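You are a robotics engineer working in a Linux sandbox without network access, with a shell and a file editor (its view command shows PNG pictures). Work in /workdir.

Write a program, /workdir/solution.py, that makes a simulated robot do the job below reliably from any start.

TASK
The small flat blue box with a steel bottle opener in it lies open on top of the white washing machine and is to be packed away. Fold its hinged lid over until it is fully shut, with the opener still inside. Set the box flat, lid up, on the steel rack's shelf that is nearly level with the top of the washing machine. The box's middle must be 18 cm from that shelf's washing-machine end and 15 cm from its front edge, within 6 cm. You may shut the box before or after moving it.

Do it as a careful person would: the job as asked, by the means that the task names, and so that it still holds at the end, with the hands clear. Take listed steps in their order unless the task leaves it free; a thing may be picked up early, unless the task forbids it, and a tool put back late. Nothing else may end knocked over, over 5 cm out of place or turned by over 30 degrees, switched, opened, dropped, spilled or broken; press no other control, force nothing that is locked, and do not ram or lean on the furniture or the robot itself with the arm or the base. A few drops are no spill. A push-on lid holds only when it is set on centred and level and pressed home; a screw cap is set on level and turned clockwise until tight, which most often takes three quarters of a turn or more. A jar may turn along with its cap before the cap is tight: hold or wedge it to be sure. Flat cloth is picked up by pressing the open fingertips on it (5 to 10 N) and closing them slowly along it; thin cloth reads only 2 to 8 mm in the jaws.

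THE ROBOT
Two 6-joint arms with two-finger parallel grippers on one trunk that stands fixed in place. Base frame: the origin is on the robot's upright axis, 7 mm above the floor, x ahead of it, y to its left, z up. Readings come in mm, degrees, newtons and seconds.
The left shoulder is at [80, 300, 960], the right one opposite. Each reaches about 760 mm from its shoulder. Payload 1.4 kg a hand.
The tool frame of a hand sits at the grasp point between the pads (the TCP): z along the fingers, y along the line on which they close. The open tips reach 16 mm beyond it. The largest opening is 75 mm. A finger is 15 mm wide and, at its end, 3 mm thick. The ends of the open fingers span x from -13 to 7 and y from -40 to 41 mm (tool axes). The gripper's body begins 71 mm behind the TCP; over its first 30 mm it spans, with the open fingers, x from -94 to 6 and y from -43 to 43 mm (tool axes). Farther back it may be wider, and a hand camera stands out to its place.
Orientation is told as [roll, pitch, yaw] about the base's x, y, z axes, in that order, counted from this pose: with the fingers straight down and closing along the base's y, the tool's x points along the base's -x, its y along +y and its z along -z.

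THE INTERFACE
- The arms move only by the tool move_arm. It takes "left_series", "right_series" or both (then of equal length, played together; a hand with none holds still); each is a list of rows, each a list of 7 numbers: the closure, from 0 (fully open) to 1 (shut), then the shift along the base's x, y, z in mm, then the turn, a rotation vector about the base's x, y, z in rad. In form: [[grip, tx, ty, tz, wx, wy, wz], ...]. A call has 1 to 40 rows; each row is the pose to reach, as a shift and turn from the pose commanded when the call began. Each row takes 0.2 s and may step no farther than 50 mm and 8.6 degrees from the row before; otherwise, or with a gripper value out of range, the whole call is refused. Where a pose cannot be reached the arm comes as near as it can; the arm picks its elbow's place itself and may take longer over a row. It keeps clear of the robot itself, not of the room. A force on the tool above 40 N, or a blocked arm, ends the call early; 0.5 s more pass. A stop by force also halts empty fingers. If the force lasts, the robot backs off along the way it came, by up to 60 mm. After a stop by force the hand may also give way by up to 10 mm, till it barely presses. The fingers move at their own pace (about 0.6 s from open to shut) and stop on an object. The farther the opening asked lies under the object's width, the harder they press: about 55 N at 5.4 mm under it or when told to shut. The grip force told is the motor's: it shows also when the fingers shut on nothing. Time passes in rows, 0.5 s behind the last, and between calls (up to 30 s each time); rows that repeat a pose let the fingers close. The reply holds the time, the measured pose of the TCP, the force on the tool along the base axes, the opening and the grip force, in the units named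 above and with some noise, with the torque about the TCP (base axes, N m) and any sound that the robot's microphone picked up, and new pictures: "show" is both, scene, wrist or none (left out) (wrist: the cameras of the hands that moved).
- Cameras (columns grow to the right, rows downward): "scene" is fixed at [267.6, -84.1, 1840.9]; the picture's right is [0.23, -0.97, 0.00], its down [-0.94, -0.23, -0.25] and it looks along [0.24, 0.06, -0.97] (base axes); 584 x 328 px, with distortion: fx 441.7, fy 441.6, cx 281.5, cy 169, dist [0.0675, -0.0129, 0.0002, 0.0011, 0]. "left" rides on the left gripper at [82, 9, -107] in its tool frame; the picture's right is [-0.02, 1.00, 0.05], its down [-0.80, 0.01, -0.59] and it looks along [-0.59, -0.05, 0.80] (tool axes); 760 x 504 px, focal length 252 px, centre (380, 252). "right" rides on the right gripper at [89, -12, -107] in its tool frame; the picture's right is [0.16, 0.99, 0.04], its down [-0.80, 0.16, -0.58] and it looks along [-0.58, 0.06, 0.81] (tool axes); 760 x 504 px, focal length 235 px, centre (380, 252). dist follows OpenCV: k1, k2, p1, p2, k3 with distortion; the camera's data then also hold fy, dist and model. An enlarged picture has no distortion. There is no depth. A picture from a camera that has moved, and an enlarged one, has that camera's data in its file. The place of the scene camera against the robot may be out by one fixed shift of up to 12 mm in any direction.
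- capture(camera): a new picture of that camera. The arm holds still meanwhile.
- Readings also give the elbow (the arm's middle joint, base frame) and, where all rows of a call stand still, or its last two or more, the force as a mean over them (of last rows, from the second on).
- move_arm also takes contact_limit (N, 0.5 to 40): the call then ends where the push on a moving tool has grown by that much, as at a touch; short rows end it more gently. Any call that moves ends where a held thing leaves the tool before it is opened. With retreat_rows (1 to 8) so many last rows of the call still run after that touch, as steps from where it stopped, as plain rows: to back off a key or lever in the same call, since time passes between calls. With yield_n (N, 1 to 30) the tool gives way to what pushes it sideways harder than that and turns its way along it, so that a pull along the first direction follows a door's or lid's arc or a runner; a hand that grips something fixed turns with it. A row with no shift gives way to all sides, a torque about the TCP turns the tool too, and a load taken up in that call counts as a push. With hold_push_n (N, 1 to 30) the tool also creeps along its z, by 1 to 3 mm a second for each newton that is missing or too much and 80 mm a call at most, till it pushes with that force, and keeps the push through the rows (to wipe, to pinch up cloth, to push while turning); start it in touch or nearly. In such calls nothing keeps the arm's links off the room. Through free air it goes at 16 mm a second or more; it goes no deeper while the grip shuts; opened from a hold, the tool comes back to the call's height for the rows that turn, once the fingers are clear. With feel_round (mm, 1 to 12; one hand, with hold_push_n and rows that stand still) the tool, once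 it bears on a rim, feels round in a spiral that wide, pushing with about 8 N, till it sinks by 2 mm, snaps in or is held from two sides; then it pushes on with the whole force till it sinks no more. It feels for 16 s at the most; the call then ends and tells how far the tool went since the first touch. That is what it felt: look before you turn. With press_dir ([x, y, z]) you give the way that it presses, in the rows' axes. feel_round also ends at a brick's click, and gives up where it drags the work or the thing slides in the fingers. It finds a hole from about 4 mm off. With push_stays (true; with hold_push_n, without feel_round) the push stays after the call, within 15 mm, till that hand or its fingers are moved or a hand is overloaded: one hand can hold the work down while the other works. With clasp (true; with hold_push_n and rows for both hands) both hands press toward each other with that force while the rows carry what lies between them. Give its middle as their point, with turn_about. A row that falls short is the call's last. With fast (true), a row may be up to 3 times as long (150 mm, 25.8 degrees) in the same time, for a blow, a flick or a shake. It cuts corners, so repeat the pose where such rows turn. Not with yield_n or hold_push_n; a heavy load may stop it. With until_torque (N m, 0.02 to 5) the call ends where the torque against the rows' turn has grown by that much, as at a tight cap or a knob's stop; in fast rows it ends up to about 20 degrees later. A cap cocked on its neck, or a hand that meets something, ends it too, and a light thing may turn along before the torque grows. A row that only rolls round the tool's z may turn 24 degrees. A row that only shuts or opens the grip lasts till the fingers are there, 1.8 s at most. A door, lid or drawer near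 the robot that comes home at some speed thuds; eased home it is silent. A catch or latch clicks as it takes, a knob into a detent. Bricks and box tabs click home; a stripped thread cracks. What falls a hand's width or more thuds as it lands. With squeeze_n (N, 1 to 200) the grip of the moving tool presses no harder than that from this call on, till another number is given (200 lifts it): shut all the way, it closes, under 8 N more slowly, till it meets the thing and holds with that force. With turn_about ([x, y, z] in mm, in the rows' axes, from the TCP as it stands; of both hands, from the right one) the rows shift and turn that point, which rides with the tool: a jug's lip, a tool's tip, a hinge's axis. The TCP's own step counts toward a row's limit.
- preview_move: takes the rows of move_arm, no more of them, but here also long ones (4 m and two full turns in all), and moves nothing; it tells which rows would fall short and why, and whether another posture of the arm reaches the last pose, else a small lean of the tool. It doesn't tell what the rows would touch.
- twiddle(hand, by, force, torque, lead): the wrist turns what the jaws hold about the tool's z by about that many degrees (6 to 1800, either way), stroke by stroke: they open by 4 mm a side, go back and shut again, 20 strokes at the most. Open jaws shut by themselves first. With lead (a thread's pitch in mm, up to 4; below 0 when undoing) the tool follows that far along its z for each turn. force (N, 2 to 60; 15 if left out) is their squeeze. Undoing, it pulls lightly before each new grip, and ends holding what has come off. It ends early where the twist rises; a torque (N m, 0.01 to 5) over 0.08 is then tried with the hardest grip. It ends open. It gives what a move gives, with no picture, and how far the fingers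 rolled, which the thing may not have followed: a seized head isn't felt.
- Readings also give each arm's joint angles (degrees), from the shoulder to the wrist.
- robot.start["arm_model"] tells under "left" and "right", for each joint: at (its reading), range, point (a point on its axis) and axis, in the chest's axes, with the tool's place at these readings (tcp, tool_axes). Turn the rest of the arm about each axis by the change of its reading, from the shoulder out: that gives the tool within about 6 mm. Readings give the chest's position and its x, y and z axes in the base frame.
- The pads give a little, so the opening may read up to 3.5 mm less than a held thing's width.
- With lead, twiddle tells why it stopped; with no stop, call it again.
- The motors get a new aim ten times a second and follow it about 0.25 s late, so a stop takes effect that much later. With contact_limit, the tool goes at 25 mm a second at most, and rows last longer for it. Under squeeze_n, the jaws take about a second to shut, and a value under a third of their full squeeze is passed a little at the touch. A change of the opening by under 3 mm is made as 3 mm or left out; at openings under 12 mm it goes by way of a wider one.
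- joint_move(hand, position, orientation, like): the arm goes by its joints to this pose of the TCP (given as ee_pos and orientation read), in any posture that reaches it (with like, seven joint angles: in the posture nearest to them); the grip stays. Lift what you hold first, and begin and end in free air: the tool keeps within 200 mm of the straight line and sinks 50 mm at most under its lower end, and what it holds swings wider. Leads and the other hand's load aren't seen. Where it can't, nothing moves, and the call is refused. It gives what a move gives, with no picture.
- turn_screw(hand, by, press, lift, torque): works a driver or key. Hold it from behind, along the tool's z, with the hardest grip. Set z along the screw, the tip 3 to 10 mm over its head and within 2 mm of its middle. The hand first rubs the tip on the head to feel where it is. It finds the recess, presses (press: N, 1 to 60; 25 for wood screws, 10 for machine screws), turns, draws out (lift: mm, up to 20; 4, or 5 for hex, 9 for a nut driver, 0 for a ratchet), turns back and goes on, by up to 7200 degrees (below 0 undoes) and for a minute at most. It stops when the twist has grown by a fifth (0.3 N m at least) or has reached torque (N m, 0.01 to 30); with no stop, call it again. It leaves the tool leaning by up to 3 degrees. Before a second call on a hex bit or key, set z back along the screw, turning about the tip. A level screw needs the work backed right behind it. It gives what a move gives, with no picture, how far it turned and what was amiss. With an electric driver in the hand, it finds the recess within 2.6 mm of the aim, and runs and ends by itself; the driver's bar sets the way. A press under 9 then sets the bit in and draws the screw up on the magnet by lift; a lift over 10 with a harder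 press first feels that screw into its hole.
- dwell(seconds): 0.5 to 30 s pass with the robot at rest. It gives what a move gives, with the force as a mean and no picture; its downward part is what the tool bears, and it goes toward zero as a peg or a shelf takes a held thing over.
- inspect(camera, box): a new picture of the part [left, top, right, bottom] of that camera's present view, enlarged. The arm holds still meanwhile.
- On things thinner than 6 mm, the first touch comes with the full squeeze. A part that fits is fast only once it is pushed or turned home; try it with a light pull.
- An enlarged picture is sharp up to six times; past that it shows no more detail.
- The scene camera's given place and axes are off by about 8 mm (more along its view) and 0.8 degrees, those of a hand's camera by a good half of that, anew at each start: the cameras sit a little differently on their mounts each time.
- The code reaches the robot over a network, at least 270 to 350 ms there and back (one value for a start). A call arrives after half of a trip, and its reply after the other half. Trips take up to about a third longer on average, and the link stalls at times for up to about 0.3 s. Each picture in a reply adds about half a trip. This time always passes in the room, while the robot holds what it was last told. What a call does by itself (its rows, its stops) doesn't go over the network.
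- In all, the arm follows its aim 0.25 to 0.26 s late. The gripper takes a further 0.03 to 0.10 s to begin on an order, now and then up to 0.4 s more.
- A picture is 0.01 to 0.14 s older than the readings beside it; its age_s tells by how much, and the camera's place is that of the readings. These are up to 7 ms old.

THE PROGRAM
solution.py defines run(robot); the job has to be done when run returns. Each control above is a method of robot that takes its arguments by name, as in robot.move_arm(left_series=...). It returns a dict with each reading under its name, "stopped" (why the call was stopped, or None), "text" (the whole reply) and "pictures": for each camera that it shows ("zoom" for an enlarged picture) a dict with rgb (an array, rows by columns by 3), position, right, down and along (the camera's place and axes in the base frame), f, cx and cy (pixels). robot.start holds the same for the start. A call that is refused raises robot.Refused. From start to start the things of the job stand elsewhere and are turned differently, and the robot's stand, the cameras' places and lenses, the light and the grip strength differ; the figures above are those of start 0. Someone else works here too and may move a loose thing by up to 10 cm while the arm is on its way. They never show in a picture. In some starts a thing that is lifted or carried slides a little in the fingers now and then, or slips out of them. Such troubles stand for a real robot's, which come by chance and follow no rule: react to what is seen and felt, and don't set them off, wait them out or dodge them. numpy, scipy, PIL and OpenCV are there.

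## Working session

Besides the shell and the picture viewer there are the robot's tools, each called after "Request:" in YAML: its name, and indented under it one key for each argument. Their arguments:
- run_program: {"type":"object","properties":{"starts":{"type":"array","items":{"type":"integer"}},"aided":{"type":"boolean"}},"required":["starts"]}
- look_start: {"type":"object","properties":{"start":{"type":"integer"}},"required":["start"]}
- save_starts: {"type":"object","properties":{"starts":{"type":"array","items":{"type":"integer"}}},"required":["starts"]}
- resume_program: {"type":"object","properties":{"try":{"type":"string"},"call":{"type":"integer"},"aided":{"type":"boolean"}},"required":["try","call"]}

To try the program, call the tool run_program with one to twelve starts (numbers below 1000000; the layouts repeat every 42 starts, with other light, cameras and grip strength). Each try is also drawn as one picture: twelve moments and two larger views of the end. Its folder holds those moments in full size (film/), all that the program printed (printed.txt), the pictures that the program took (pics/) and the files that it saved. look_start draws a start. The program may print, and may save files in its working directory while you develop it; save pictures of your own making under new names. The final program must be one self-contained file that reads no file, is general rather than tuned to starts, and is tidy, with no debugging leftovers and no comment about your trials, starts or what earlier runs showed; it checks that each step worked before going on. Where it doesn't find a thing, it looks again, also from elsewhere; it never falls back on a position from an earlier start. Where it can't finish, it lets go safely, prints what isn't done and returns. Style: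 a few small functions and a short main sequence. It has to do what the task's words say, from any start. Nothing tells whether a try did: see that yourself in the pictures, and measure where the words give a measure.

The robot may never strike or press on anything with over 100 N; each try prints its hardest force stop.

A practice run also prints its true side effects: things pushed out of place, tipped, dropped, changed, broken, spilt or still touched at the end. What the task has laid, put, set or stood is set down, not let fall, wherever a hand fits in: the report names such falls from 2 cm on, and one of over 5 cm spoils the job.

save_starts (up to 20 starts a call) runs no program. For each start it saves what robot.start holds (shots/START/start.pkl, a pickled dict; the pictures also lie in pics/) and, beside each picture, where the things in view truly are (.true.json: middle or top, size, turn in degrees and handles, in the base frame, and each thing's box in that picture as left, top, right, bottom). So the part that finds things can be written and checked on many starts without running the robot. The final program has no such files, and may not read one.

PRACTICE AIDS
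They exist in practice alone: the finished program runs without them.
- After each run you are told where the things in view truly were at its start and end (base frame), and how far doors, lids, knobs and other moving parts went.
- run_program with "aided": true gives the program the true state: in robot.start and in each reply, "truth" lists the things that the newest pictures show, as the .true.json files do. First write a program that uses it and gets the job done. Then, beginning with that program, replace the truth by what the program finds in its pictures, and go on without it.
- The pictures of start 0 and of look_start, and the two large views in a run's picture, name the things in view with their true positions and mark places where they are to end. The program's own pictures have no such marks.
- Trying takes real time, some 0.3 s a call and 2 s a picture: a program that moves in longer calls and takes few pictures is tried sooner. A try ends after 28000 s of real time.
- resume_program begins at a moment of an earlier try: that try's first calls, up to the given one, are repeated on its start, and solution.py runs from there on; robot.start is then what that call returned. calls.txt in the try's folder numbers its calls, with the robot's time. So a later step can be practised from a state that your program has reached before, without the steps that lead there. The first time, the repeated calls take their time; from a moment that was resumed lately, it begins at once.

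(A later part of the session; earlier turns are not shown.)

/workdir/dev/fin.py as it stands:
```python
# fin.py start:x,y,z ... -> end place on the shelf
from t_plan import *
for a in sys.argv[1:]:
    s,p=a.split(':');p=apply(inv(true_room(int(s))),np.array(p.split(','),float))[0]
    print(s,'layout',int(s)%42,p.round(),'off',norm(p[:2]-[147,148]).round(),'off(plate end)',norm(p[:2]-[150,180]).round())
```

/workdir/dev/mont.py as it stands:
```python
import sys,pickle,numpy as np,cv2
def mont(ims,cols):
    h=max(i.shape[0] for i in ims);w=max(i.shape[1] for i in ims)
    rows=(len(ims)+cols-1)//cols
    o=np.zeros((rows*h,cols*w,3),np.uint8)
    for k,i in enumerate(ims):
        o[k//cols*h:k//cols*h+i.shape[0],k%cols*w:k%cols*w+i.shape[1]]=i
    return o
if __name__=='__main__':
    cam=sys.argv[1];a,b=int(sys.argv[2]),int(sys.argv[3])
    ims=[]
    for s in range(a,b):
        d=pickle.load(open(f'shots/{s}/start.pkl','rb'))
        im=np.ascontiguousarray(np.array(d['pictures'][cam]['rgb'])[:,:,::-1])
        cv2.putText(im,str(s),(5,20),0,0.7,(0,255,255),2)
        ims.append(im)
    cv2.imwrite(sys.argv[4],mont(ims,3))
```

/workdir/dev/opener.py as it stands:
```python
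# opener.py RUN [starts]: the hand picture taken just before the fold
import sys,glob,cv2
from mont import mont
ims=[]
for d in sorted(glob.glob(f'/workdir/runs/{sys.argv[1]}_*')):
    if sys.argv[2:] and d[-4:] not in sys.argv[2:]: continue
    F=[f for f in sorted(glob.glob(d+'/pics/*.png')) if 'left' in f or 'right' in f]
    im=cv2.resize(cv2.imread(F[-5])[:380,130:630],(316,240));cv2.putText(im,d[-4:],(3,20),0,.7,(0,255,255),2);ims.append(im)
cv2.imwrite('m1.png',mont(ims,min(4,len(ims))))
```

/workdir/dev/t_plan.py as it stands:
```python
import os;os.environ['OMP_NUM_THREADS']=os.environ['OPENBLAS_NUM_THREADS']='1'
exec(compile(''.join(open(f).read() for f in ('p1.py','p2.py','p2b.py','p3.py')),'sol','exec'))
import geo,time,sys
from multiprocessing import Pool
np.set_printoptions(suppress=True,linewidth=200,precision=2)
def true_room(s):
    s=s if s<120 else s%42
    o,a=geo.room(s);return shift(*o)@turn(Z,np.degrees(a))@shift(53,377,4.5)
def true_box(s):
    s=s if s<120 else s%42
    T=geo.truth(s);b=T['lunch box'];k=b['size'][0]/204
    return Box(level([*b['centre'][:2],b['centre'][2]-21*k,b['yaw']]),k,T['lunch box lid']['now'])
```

Request:
run_program:
  starts: [1020,1021,1022,1023,1024,1029,1034,1040,1043,1046,1048,1049]

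```text
start 1020: the program ran to its end; ended at 519 s after 135 calls; force stops 0; side effects: none; picture: runs/035_start1020/film.png
truly, at the start (base frame, mm): lunch box middle [573.0, 222.0, 865.0], turned -109.0 degrees; lunch box lid middle [643.0, 198.0, 965.0], turned to 75.0 degrees (shut 0.0, open 105.0); bottle opener middle [545.0, 231.0, 850.0], turned -109.0 degrees; washing machine soap drawer middle [453.0, 158.0, 764.0], slid to 0.0 (shut 0.0, open 200.0); washing machine program dial middle [523.0, -32.0, 770.0], turned to 0.0 degrees (shut 0.0, open 315.0); washing machine start button middle [719.0, -203.0, 754.0], slid to -0.0 (shut 0.0, open 2.0)
truly, at the end (base frame, mm): lunch box middle [271.0, 481.0, 795.0], turned 44.0 degrees; lunch box lid middle [273.0, 479.0, 840.0], turned to -0.0 degrees (shut 0.0, open 105.0); bottle opener middle [291.0, 462.0, 780.0], turned 42.0 degrees
truly, parts that move: lunch box lid turns from 0 (shut) to 105 (open) degrees: 75 at the start, -0 to 105 on the way, -0 at the end; washing machine soap drawer slides from 0 (shut) to 200 (open) mm: 0 at the start, 0 to 0 on the way, 0 at the end; washing machine program dial turns from 0 (shut) to 315 (open) degrees: 0 at the start, 0 to 0 on the way, 0 at the end; washing machine start button slides from 0 (shut) to 2 (open) mm: -0 at the start, -0 to -0 on the way, -0 at the end; blue hot box upper catch turns from 0 (shut) to 90 (open) degrees: -0 at the start, -0 to -0 on the way, -0 at the end
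Looking again: the box has moved.
The box is packed away.

start 1021: the program ran to its end; ended at 273 s after 79 calls; force stops 0; side effects: none; picture: runs/035_start1021/film.png
truly, at the start (base frame, mm): lunch box middle [471.0, -290.0, 867.0], turned -154.0 degrees; lunch box lid middle [505.0, -360.0, 972.0], turned to 75.1 degrees (shut 0.0, open 105.0); washing machine program dial middle [312.0, -385.0, 771.0], turned to 0.0 degrees (shut 0.0, open 315.0); bottle opener middle [457.0, -264.0, 851.0], turned -154.0 degrees; washing machine soap drawer middle [420.0, -213.0, 764.0], slid to 0.0 (shut 0.0, open 200.0); washing machine power button middle [306.0, -540.0, 755.0], slid to -0.0 (shut 0.0, open 2.0); blue hot box upper catch middle [307.0, 145.0, 510.0], turned to -0.0 degrees (shut 0.0, open 90.0)
truly, at the end (base frame, mm): lunch box middle [586.0, 126.0, 797.0], turned 128.0 degrees; lunch box lid middle [588.0, 128.0, 845.0], turned to -0.0 degrees (shut 0.0, open 105.0); washing machine power button middle [306.0, -540.0, 755.0], slid to -0.0 (shut 0.0, open 2.0); washing machine start button middle [297.0, -644.0, 755.0], slid to -0.0 (shut 0.0, open 2.0); washing machine program dial middle [312.0, -385.0, 771.0], turned to 0.0 degrees (shut 0.0, open 315.0)
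truly, parts that move: lunch box lid turns from 0 (shut) to 105 (open) degrees: 75.1 at the start, -0 to 105 on the way, -0 at the end; washing machine program dial turns from 0 (shut) to 315 (open) degrees: 0 at the start, 0 to 0 on the way, 0 at the end; washing machine soap drawer slides from 0 (shut) to 200 (open) mm: 0 at the start, 0 to 0 on the way, 0 at the end; washing machine power button slides from 0 (shut) to 2 (open) mm: -0 at the start, -0 to -0 on the way, -0 at the end; blue hot box upper catch turns from 0 (shut) to 90 (open) degrees: -0 at the start, -0 to -0 on the way, -0 at the end; washing machine start button slides from 0 (shut) to 2 (open) mm: -0 at the start, -0 to -0 on the way, -0 at the end
The box is packed away.

start 1022: the program ran to its end; ended at 307 s after 85 calls; force stops 0; side effects: none; picture: runs/035_start1022/film.png
truly, at the start (base frame, mm): lunch box middle [497.0, 12.0, 868.0], turned 157.0 degrees; lunch box lid middle [469.0, -53.0, 971.0], turned to 71.2 degrees (shut 0.0, open 105.0); glasses case middle [576.0, -329.0, 866.0], turned -56.0 degrees; washing machine program dial middle [269.0, -138.0, 773.0], turned to 0.0 degrees (shut 0.0, open 315.0); washing machine soap drawer middle [351.0, 47.0, 766.0], slid to 0.0 (shut 0.0, open 200.0); bottle opener middle [508.0, 40.0, 852.0], turned 157.0 degrees; tumble dryer water tank middle [358.0, -610.0, 765.0], slid to 0.0 (shut 0.0, open 200.0)
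truly, at the end (base frame, mm): lunch box middle [444.0, 420.0, 798.0], turned -15.0 degrees; lunch box lid middle [444.0, 417.0, 845.0], turned to -0.0 degrees (shut 0.0, open 105.0); tumble dryer water tank middle [358.0, -610.0, 765.0], slid to 0.0 (shut 0.0, open 200.0); tumble dryer program dial middle [285.0, -798.0, 773.0], turned to 0.0 degrees (shut 0.0, open 315.0)
truly, parts that move: lunch box lid turns from 0 (shut) to 105 (open) degrees: 71.2 at the start, -0 to 105 on the way, -0 at the end; washing machine program dial turns from 0 (shut) to 315 (open) degrees: 0 at the start, 0 to 0 on the way, 0 at the end; washing machine soap drawer slides from 0 (shut) to 200 (open) mm: 0 at the start, 0 to 0 on the way, 0 at the end; tumble dryer water tank slides from 0 (shut) to 200 (open) mm: 0 at the start, 0 to 0 on the way, 0 at the end; tumble dryer program dial turns from 0 (shut) to 315 (open) degrees: 0 at the start, 0 to 0 on the way, 0 at the end; washing machine start button slides from 0 (shut) to 2 (open) mm: -0 at the start, -0 to -0 on the way, -0 at the end; washing machine power button slides from 0 (shut) to 2 (open) mm: -0 at the start, -0 to -0 on the way, -0 at the end; blue hot box upper catch turns from 0 (shut) to 90 (open) degrees: -0 at the start, -0 to -0 on the way, -0 at the end
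The box is packed away.

start 1023: the program ran to its end; ended at 289 s after 79 calls; force stops 0; side effects: none; picture: runs/035_start1023/film.png
truly, at the start (base frame, mm): lunch box middle [599.0, -190.0, 868.0], turned -112.0 degrees; lunch box lid middle [672.0, -219.0, 974.0], turned to 75.1 degrees (shut 0.0, open 105.0); washing machine program dial middle [366.0, -333.0, 772.0], turned to 0.0 degrees (shut 0.0, open 315.0); washing machine soap drawer middle [460.0, -154.0, 765.0], slid to 0.0 (shut 0.0, open 200.0); bottle opener middle [571.0, -180.0, 852.0], turned -112.0 degrees; washing machine power button middle [373.0, -488.0, 756.0], slid to -0.0 (shut 0.0, open 2.0); washing machine start button middle [371.0, -593.0, 756.0], slid to -0.0 (shut 0.0, open 2.0); blue hot box upper catch middle [320.0, 195.0, 511.0], turned to -0.0 degrees (shut 0.0, open 90.0); washing machine door middle [374.0, -340.0, 438.0], turned to 0.0 degrees (shut 0.0, open 130.0)
truly, at the end (base frame, mm): lunch box middle [567.0, 186.0, 798.0], turned -32.0 degrees; lunch box lid middle [565.0, 183.0, 846.0], turned to -0.0 degrees (shut 0.0, open 105.0); washing machine start button middle [371.0, -593.0, 756.0], slid to -0.0 (shut 0.0, open 2.0); washing machine program dial middle [366.0, -333.0, 772.0], turned to 0.0 degrees (shut 0.0, open 315.0)
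truly, parts that move: lunch box lid turns from 0 (shut) to 105 (open) degrees: 75.1 at the start, -0 to 105 on the way, -0 at the end; washing machine program dial turns from 0 (shut) to 315 (open) degrees: 0 at the start, 0 to 0 on the way, 0 at the end; washing machine soap drawer slides from 0 (shut) to 200 (open) mm: 0 at the start, 0 to 0 on the way, 0 at the end; washing machine power button slides from 0 (shut) to 2 (open) mm: -0 at the start, -0 to -0 on the way, -0 at the end; washing machine start button slides from 0 (shut) to 2 (open) mm: -0 at the start, -0 to -0 on the way, -0 at the end; blue hot box upper catch turns from 0 (shut) to 90 (open) degrees: -0 at the start, -0 to -0 on the way, -0 at the end; washing machine door turns from 0 (shut) to 130 (open) degrees: 0 at the start, 0 to 0 on the way, 0 at the end
The box is packed away.

start 1024: the program ran to its end; ended at 298 s after 86 calls; force stops 0; side effects: none; picture: runs/035_start1024/film.png
truly, at the start (base frame, mm): lunch box middle [609.0, 152.0, 865.0], turned 11.0 degrees; lunch box lid middle [596.0, 217.0, 958.0], turned to 72.4 degrees (shut 0.0, open 105.0); washing machine soap drawer middle [499.0, 156.0, 764.0], slid to 0.0 (shut 0.0, open 200.0); washing machine program dial middle [544.0, -42.0, 771.0], turned to 0.0 degrees (shut 0.0, open 315.0); washing machine start button middle [716.0, -237.0, 755.0], slid to -0.0 (shut 0.0, open 2.0); bottle opener middle [615.0, 123.0, 850.0], turned 11.0 degrees; blue hot box upper catch middle [167.0, 331.0, 510.0], turned to -0.0 degrees (shut 0.0, open 90.0)
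truly, at the end (base frame, mm): lunch box middle [366.0, 491.0, 795.0], turned -8.0 degrees; lunch box lid middle [366.0, 489.0, 837.0], turned to -0.0 degrees (shut 0.0, open 105.0); bottle opener middle [375.0, 466.0, 780.0], turned -6.0 degrees
truly, parts that move: lunch box lid turns from 0 (shut) to 105 (open) degrees: 72.4 at the start, -0 to 105 on the way, -0 at the end; washing machine soap drawer slides from 0 (shut) to 200 (open) mm: 0 at the start, 0 to 0 on the way, 0 at the end; washing machine program dial turns from 0 (shut) to 315 (open) degrees: 0 at the start, 0 to 0 on the way, 0 at the end; washing machine start button slides from 0 (shut) to 2 (open) mm: -0 at the start, -0 to -0 on the way, -0 at the end; blue hot box upper catch turns from 0 (shut) to 90 (open) degrees: -0 at the start, -0 to -0 on the way, -0 at the end; washing machine power button slides from 0 (shut) to 2 (open) mm: -0 at the start, -0 to -0 on the way, -0 at the end; washing machine door turns from 0 (shut) to 130 (open) degrees: 0 at the start, 0 to 0 on the way, 0 at the end
The box is packed away.

start 1029: the program ran to its end; ended at 373 s after 108 calls; force stops 0; side effects: none; picture: runs/035_start1029/film.png
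truly, at the start (base frame, mm): lunch box middle [636.0, -180.0, 867.0], turned -37.0 degrees; lunch box lid middle [680.0, -122.0, 965.0], turned to 75.0 degrees (shut 0.0, open 105.0); washing machine program dial middle [389.0, -332.0, 772.0], turned to 0.0 degrees (shut 0.0, open 315.0); washing machine soap drawer middle [493.0, -159.0, 765.0], slid to 0.0 (shut 0.0, open 200.0); washing machine power button middle [385.0, -487.0, 756.0], slid to -0.0 (shut 0.0, open 2.0); bottle opener middle [619.0, -204.0, 852.0], turned -37.0 degrees; washing machine start button middle [377.0, -592.0, 756.0], slid to -0.0 (shut 0.0, open 2.0); glasses case middle [608.0, -552.0, 865.0], turned -87.0 degrees; blue hot box upper catch middle [376.0, 198.0, 511.0], turned to -0.0 degrees (shut 0.0, open 90.0); washing machine door middle [396.0, -340.0, 438.0], turned to 0.0 degrees (shut 0.0, open 130.0)
truly, at the end (base frame, mm): lunch box middle [626.0, 166.0, 797.0], turned -31.0 degrees; lunch box lid middle [625.0, 163.0, 842.0], turned to -0.0 degrees (shut 0.0, open 105.0); washing machine power button middle [385.0, -487.0, 756.0], slid to -0.0 (shut 0.0, open 2.0); washing machine start button middle [377.0, -592.0, 756.0], slid to -0.0 (shut 0.0, open 2.0); washing machine program dial middle [389.0, -332.0, 772.0], turned to 0.0 degrees (shut 0.0, open 315.0)
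truly, parts that move: lunch box lid turns from 0 (shut) to 105 (open) degrees: 75 at the start, -0 to 105 on the way, -0 at the end; washing machine program dial turns from 0 (shut) to 315 (open) degrees: 0 at the start, 0 to 0 on the way, 0 at the end; washing machine soap drawer slides from 0 (shut) to 200 (open) mm: 0 at the start, 0 to 0 on the way, 0 at the end; washing machine power button slides from 0 (shut) to 2 (open) mm: -0 at the start, -0 to -0 on the way, -0 at the end; washing machine start button slides from 0 (shut) to 2 (open) mm: -0 at the start, -0 to -0 on the way, -0 at the end; blue hot box upper catch turns from 0 (shut) to 90 (open) degrees: -0 at the start, -0 to -0 on the way, -0 at the end; washing machine door turns from 0 (shut) to 130 (open) degrees: 0 at the start, 0 to 0 on the way, 0 at the end; red hot box upper catch turns from 0 (shut) to 90 (open) degrees: -0 at the start, -0 to -0 on the way, -0 at the end
Looking again: the box has moved.
The box is packed away.

start 1034: the program ran to its end; ended at 317 s after 86 calls; force stops 0; side effects: none; picture: runs/035_start1034/film.png
truly, at the start (base frame, mm): lunch box middle [606.0, -106.0, 878.0], turned 126.0 degrees; lunch box lid middle [546.0, -149.0, 979.0], turned to 75.0 degrees (shut 0.0, open 105.0); washing machine program dial middle [464.0, -276.0, 783.0], turned to 0.0 degrees (shut 0.0, open 315.0); washing machine power button middle [463.0, -431.0, 767.0], slid to -0.0 (shut 0.0, open 2.0); washing machine start button middle [456.0, -536.0, 767.0], slid to -0.0 (shut 0.0, open 2.0); washing machine soap drawer middle [566.0, -101.0, 776.0], slid to 0.0 (shut 0.0, open 200.0); bottle opener middle [630.0, -88.0, 863.0], turned 126.0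 degrees; blue hot box upper catch middle [442.0, 254.0, 522.0], turned to -0.0 degrees (shut 0.0, open 90.0); washing machine door middle [471.0, -283.0, 449.0], turned to 0.0 degrees (shut 0.0, open 130.0)
truly, at the end (base frame, mm): lunch box middle [709.0, 243.0, 808.0], turned 148.0 degrees; lunch box lid middle [711.0, 245.0, 854.0], turned to -0.0 degrees (shut 0.0, open 105.0)
truly, parts that move: lunch box lid turns from 0 (shut) to 105 (open) degrees: 75 at the start, -0 to 105 on the way, -0 at the end; washing machine program dial turns from 0 (shut) to 315 (open) degrees: 0 at the start, 0 to 0 on the way, 0 at the end; washing machine power button slides from 0 (shut) to 2 (open) mm: -0 at the start, -0 to -0 on the way, -0 at the end; washing machine start button slides from 0 (shut) to 2 (open) mm: -0 at the start, -0 to -0 on the way, -0 at the end; washing machine soap drawer slides from 0 (shut) to 200 (open) mm: 0 at the start, 0 to 0 on the way, 0 at the end; blue hot box upper catch turns from 0 (shut) to 90 (open) degrees: -0 at the start, -0 to -0 on the way, -0 at the end; washing machine door turns from 0 (shut) to 130 (open) degrees: 0 at the start, 0 to 0 on the way, 0 at the end
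Looking again: the box has moved.
The box is packed away.

start 1040: the program ran to its end; ended at 262 s after 75 calls; force stops 0; side effects: none; picture: runs/035_start1040/film.png
truly, at the start (base frame, mm): lunch box middle [478.0, -117.0, 864.0], turned 179.0 degrees; lunch box lid middle [476.0, -189.0, 963.0], turned to 75.0 degrees (shut 0.0, open 105.0); washing machine program dial middle [282.0, -265.0, 770.0], turned to 0.0 degrees (shut 0.0, open 315.0); bottle opener middle [478.0, -87.0, 849.0], turned 179.0 degrees; washing machine soap drawer middle [363.0, -79.0, 763.0], slid to 0.0 (shut 0.0, open 200.0); glasses case middle [732.0, -439.0, 863.0], turned -85.0 degrees; blue hot box upper catch middle [199.0, 258.0, 508.0], turned to -0.0 degrees (shut 0.0, open 90.0)
truly, at the end (base frame, mm): lunch box middle [471.0, 276.0, 794.0], turned 136.0 degrees; lunch box lid middle [473.0, 278.0, 839.0], turned to -0.0 degrees (shut 0.0, open 105.0); washing machine start button middle [305.0, -524.0, 754.0], slid to -0.0 (shut 0.0, open 2.0); washing machine program dial middle [282.0, -265.0, 770.0], turned to 0.0 degrees (shut 0.0, open 315.0); tumble dryer water tank middle [371.0, -737.0, 761.0], slid to 0.0 (shut 0.0, open 200.0)
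truly, parts that move: lunch box lid turns from 0 (shut) to 105 (open) degrees: 75 at the start, -0 to 105 on the way, -0 at the end; washing machine program dial turns from 0 (shut) to 315 (open) degrees: 0 at the start, 0 to 0 on the way, 0 at the end; washing machine soap drawer slides from 0 (shut) to 200 (open) mm: 0 at the start, 0 to 0 on the way, 0 at the end; blue hot box upper catch turns from 0 (shut) to 90 (open) degrees: -0 at the start, -0 to -0 on the way, -0 at the end; washing machine power button slides from 0 (shut) to 2 (open) mm: -0 at the start, -0 to -0 on the way, -0 at the end; tumble dryer water tank slides from 0 (shut) to 200 (open) mm: 0 at the start, 0 to 0 on the way, 0 at the end; washing machine start button slides from 0 (shut) to 2 (open) mm: -0 at the start, -0 to -0 on the way, -0 at the end
The box is packed away.

start 1043: the program ran to its end; ended at 347 s after 94 calls; force stops 0; side effects: none; picture: runs/035_start1043/film.png
truly, at the start (base frame, mm): lunch box middle [697.0, -193.0, 867.0], turned 128.0 degrees; lunch box lid middle [640.0, -238.0, 966.0], turned to 75.0 degrees (shut 0.0, open 105.0); washing machine program dial middle [485.0, -336.0, 773.0], turned to 0.0 degrees (shut 0.0, open 315.0); washing machine power button middle [483.0, -491.0, 757.0], slid to -0.0 (shut 0.0, open 2.0); washing machine soap drawer middle [588.0, -161.0, 766.0], slid to 0.0 (shut 0.0, open 200.0); washing machine start button middle [477.0, -596.0, 757.0], slid to -0.0 (shut 0.0, open 2.0); bottle opener middle [721.0, -175.0, 852.0], turned 128.0 degrees; blue hot box upper catch middle [466.0, 194.0, 511.0], turned to -0.0 degrees (shut 0.0, open 90.0)
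truly, at the end (base frame, mm): lunch box middle [734.0, 184.0, 797.0], turned 150.0 degrees; lunch box lid middle [736.0, 186.0, 842.0], turned to -0.0 degrees (shut 0.0, open 105.0)
truly, parts that move: lunch box lid turns from 0 (shut) to 105 (open) degrees: 75 at the start, -0 to 105 on the way, -0 at the end; washing machine program dial turns from 0 (shut) to 315 (open) degrees: 0 at the start, 0 to 0 on the way, 0 at the end; washing machine power button slides from 0 (shut) to 2 (open) mm: -0 at the start, -0 to -0 on the way, -0 at the end; washing machine soap drawer slides from 0 (shut) to 200 (open) mm: 0 at the start, 0 to 0 on the way, 0 at the end; washing machine start button slides from 0 (shut) to 2 (open) mm: -0 at the start, -0 to -0 on the way, -0 at the end; blue hot box upper catch turns from 0 (shut) to 90 (open) degrees: -0 at the start, -0 to -0 on the way, -0 at the end; tumble dryer water tank slides from 0 (shut) to 200 (open) mm: 0 at the start, 0 to 0 on the way, 0 at the end
The box is packed away.

start 1046: the program ran to its end; ended at 293 s after 83 calls; force stops 0; side effects: none; picture: runs/035_start1046/film.png
truly, at the start (base frame, mm): lunch box middle [528.0, 267.0, 871.0], turned 5.0 degrees; lunch box lid middle [521.0, 336.0, 965.0], turned to 75.0 degrees (shut 0.0, open 105.0); washing machine program dial middle [542.0, 73.0, 777.0], turned to 0.0 degrees (shut 0.0, open 315.0); blue hot box upper catch middle [113.0, 384.0, 515.0], turned to -0.0 degrees (shut 0.0, open 90.0)
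truly, at the end (base frame, mm): lunch box middle [283.0, 585.0, 801.0], turned 33.0 degrees; lunch box lid middle [284.0, 583.0, 843.0], turned to -0.0 degrees (shut 0.0, open 105.0); bottle opener middle [299.0, 560.0, 786.0], turned 33.0 degrees
truly, parts that move: lunch box lid turns from 0 (shut) to 105 (open) degrees: 75 at the start, -0 to 105 on the way, -0 at the end; washing machine program dial turns from 0 (shut) to 315 (open) degrees: 0 at the start, 0 to 0 on the way, 0 at the end; blue hot box upper catch turns from 0 (shut) to 90 (open) degrees: -0 at the start, -0 to -0 on the way, -0 at the end; washing machine soap drawer slides from 0 (shut) to 200 (open) mm: 0 at the start, 0 to 0 on the way, 0 at the end; washing machine power button slides from 0 (shut) to 2 (open) mm: -0 at the start, -0 to -0 on the way, -0 at the end; washing machine start button slides from 0 (shut) to 2 (open) mm: -0 at the start, -0 to -0 on the way, -0 at the end
The box is packed away.

start 1048: the program ran to its end; ended at 290 s after 82 calls; force stops 0; side effects: none; picture: runs/035_start1048/film.png
truly, at the start (base frame, mm): lunch box middle [565.0, -177.0, 861.0], turned 96.0 degrees; lunch box lid middle [494.0, -185.0, 957.0], turned to 75.0 degrees (shut 0.0, open 105.0); washing machine program dial middle [407.0, -347.0, 767.0], turned to 0.0 degrees (shut 0.0, open 315.0); washing machine soap drawer middle [477.0, -158.0, 760.0], slid to 0.0 (shut 0.0, open 200.0); washing machine power button middle [433.0, -500.0, 751.0], slid to -0.0 (shut 0.0, open 2.0); bottle opener middle [594.0, -174.0, 846.0], turned 96.0 degrees; washing machine start button middle [445.0, -605.0, 751.0], slid to -0.0 (shut 0.0, open 2.0); blue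 hot box upper catch middle [294.0, 170.0, 505.0], turned to -0.0 degrees (shut 0.0, open 90.0)
truly, at the end (base frame, mm): lunch box middle [562.0, 205.0, 791.0], turned 98.0 degrees; lunch box lid middle [565.0, 206.0, 835.0], turned to -0.0 degrees (shut 0.0, open 105.0); washing machine program dial middle [407.0, -347.0, 767.0], turned to 0.0 degrees (shut 0.0, open 315.0)
truly, parts that move: lunch box lid turns from 0 (shut) to 105 (open) degrees: 75 at the start, -0 to 105 on the way, -0 at the end; washing machine program dial turns from 0 (shut) to 315 (open) degrees: 0 at the start, 0 to 0 on the way, 0 at the end; washing machine soap drawer slides from 0 (shut) to 200 (open) mm: 0 at the start, 0 to 0 on the way, 0 at the end; washing machine power button slides from 0 (shut) to 2 (open) mm: -0 at the start, -0 to -0 on the way, -0 at the end; washing machine start button slides from 0 (shut) to 2 (open) mm: -0 at the start, -0 to -0 on the way, -0 at the end; blue hot box upper catch turns from 0 (shut) to 90 (open) degrees: -0 at the start, -0 to -0 on the way, -0 at the end
The box is packed away.

start 1049: the program ran to its end; ended at 523 s after 154 calls; force stops 0; side effects: none; picture: runs/035_start1049/film.png
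truly, at the start (base frame, mm): lunch box middle [519.0, 237.0, 860.0], turned 132.0 degrees; lunch box lid middle [468.0, 191.0, 953.0], turned to 75.0 degrees (shut 0.0, open 105.0); washing machine soap drawer middle [450.0, 260.0, 760.0], slid to 0.0 (shut 0.0, open 200.0); bottle opener middle [541.0, 258.0, 846.0], turned 132.0 degrees; washing machine program dial middle [529.0, 74.0, 767.0], turned to 0.0 degrees (shut 0.0, open 315.0); washing machine power button middle [653.0, -20.0, 751.0], slid to -0.0 (shut 0.0, open 2.0)
truly, at the end (base frame, mm): lunch box middle [231.0, 584.0, 790.0], turned 36.0 degrees; lunch box lid middle [233.0, 582.0, 833.0], turned to -0.0 degrees (shut 0.0, open 105.0); bottle opener middle [263.0, 565.0, 776.0], turned 35.0 degrees
truly, parts that move: lunch box lid turns from 0 (shut) to 105 (open) degrees: 75 at the start, -0 to 105 on the way, -0 at the end; washing machine soap drawer slides from 0 (shut) to 200 (open) mm: 0 at the start, 0 to 0 on the way, 0 at the end; washing machine program dial turns from 0 (shut) to 315 (open) degrees: 0 at the start, 0 to 0 on the way, 0 at the end; washing machine power button slides from 0 (shut) to 2 (open) mm: -0 at the start, -0 to -0 on the way, -0 at the end; washing machine start button slides from 0 (shut) to 2 (open) mm: -0 at the start, -0 to -0 on the way, -0 at the end; washing machine door turns from 0 (shut) to 130 (open) degrees: 0 at the start, 0 to 0 on the way, 0 at the end
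Looking again: the box is not in the jaws.
The box is packed away.
```

```bash
cd /workdir/dev && python fin.py 1020:271,481,795 1021:586,126,797 1022:444,420,798 1023:567,186,798 1024:366,491,795 1029:626,166,797 1034:709,243,808 1040:471,276,794 1043:734,184,797 1046:283,585,801 1048:562,205,791 1049:231,584,790 | tee -a final.txt; python opener.py 035; grep -c 'has moved' ../runs/03[45]_*/printed.txt | grep -v ':0'; grep -c 'not in the jaws' ../runs/03[45]_*/printed.txt | grep -v ':0'; md5sum ../solution.py
```

```text
1020 layout 12 [141. 157.  20.] off 11.0 off(plate end) 25.0
1021 layout 13 [164. 156.  21.] off 19.0 off(plate end) 27.0
1022 layout 14 [142. 170.  21.] off 23.0 off(plate end) 13.0
1023 layout 15 [131. 144.  21.] off 16.0 off(plate end) 40.0
1024 layout 16 [139. 147.  20.] off 8.0 off(plate end) 35.0
1029 layout 21 [136. 137.  20.] off 15.0 off(plate end) 45.0
1034 layout 26 [152. 155.  20.] off 8.0 off(plate end) 25.0
1040 layout 32 [157. 152.  20.] off 11.0 off(plate end) 29.0
1043 layout 35 [152. 157.  20.] off 11.0 off(plate end) 23.0
1046 layout 38 [147. 156.  20.] off 8.0 off(plate end) 24.0
1048 layout 40 [154. 154.  20.] off 9.0 off(plate end) 27.0
1049 layout 41 [135. 180.  19.] off 34.0 off(plate end) 15.0
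../runs/034_start1011/printed.txt:1
../runs/034_start1013/printed.txt:1
../runs/035_start1020/printed.txt:1
../runs/035_start1029/printed.txt:1
../runs/035_start1034/printed.txt:1
../runs/034_start1011/printed.txt:1
../runs/035_start1049/printed.txt:1
71e17b22e956b65058ac50cfaf970cdb  ../solution.py
```

View /workdir/dev/m1.png

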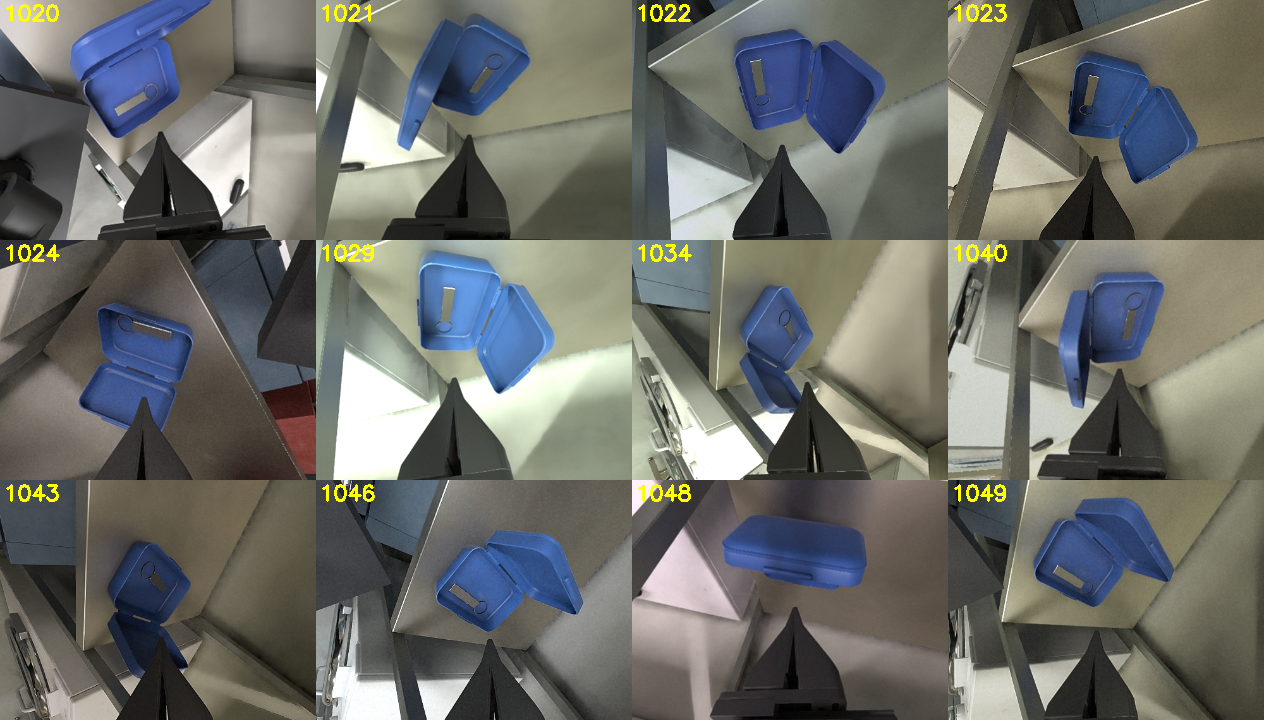

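```bash
cd /workdir/dev && python - <<'E'
import glob,cv2
from mont import mont
F=sorted(glob.glob('/workdir/runs/035_start1048/pics/*.png'))[-10:-2];ims=[]
for f in F:
    im=cv2.resize(cv2.imread(f),(316,210));cv2.putText(im,f.split('/')[-1][:-4],(3,20),0,.6,(0,255,255),2);ims.append(im)
cv2.imwrite('m1.png',mont(ims,4))
E
for d in 034_start1011 035_start1049; do grep -vE 's (move_arm|capture|inspect)$' ../runs/$d/calls.txt | cut -c1-160; done
```

```text
(no output)
```

View /workdir/dev/m1.png

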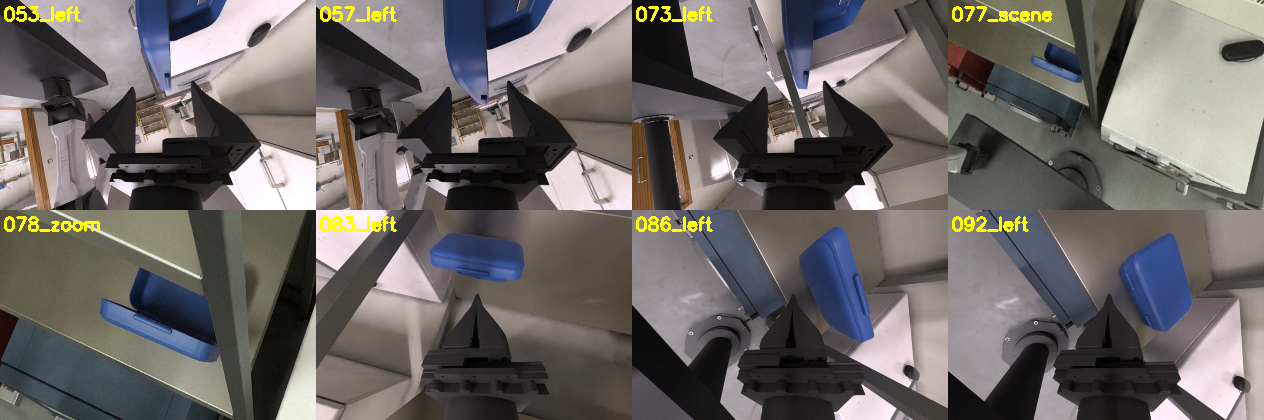

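```bash
cd /workdir/dev && python - <<'E'
import glob
for d in ('034_start1011','035_start1049','031_start222','031_start180'):
    L=[l.split() for l in open(f'/workdir/runs/{d}/calls.txt')]
    P=iter([f.split('_')[-1][0].upper() for f in sorted(glob.glob(f'/workdir/runs/{d}/pics/*.png'))[3:]])
    t=0;o=[]
    for l in L:
        o.append(f'{float(l[1])-t:.1f}' if l[3]=='move_arm' else next(P));t=float(l[1])
    idx=[i for i,x in enumerate(o) if x in 'LRSZ']
    for a,b in zip(idx,idx[1:]):
        if o[b]=='S' and b-a>8: print(d,a+1,' '.join(o[a:b+1]))
E
grep -E '^  (6[7-9]|7[0-3]) ' ../runs/031_start180/log.txt | sed 's/lag.* w / w /' | cut -c1-100; grep -n 'print(' ../solution.py; grep -niE 'start [0-9]|trial|layout|debug' ../solution.py
```

```text
034_start1011 16 R 2.3 1.3 1.4 2.2 7.7 1.9 1.5 1.5 1.8 1.3 2.3 3.2 5.9 5.7 S
035_start1049 50 R 2.3 1.2 2.2 3.3 1.6 1.2 2.2 3.3 8.1 7.8 S
031_start180 66 L 2.9 1.4 2.2 4.3 1.7 1.3 2.0 3.9 6.2 5.8 S
  67 t234 l n7  w 44.0   
  68 t235 l n3  w 44.0   
  69 t237 l n4  w 3.2   
  70 t242 l n17  w 0.0  stopped in row 17 (left hand): the held thing left the tool; the commanded p
  71 t243 l n4  w 0.0   
  72 t244 l n2  w 0.0   
  73 t246 l n4  w 44.0   
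1158:            print(f"Looking again: {setback}.")
1163:    print(f"Not done: {' and '.join(shortfalls(job))}." if shortfalls(job) else "The box is packed away.")
```

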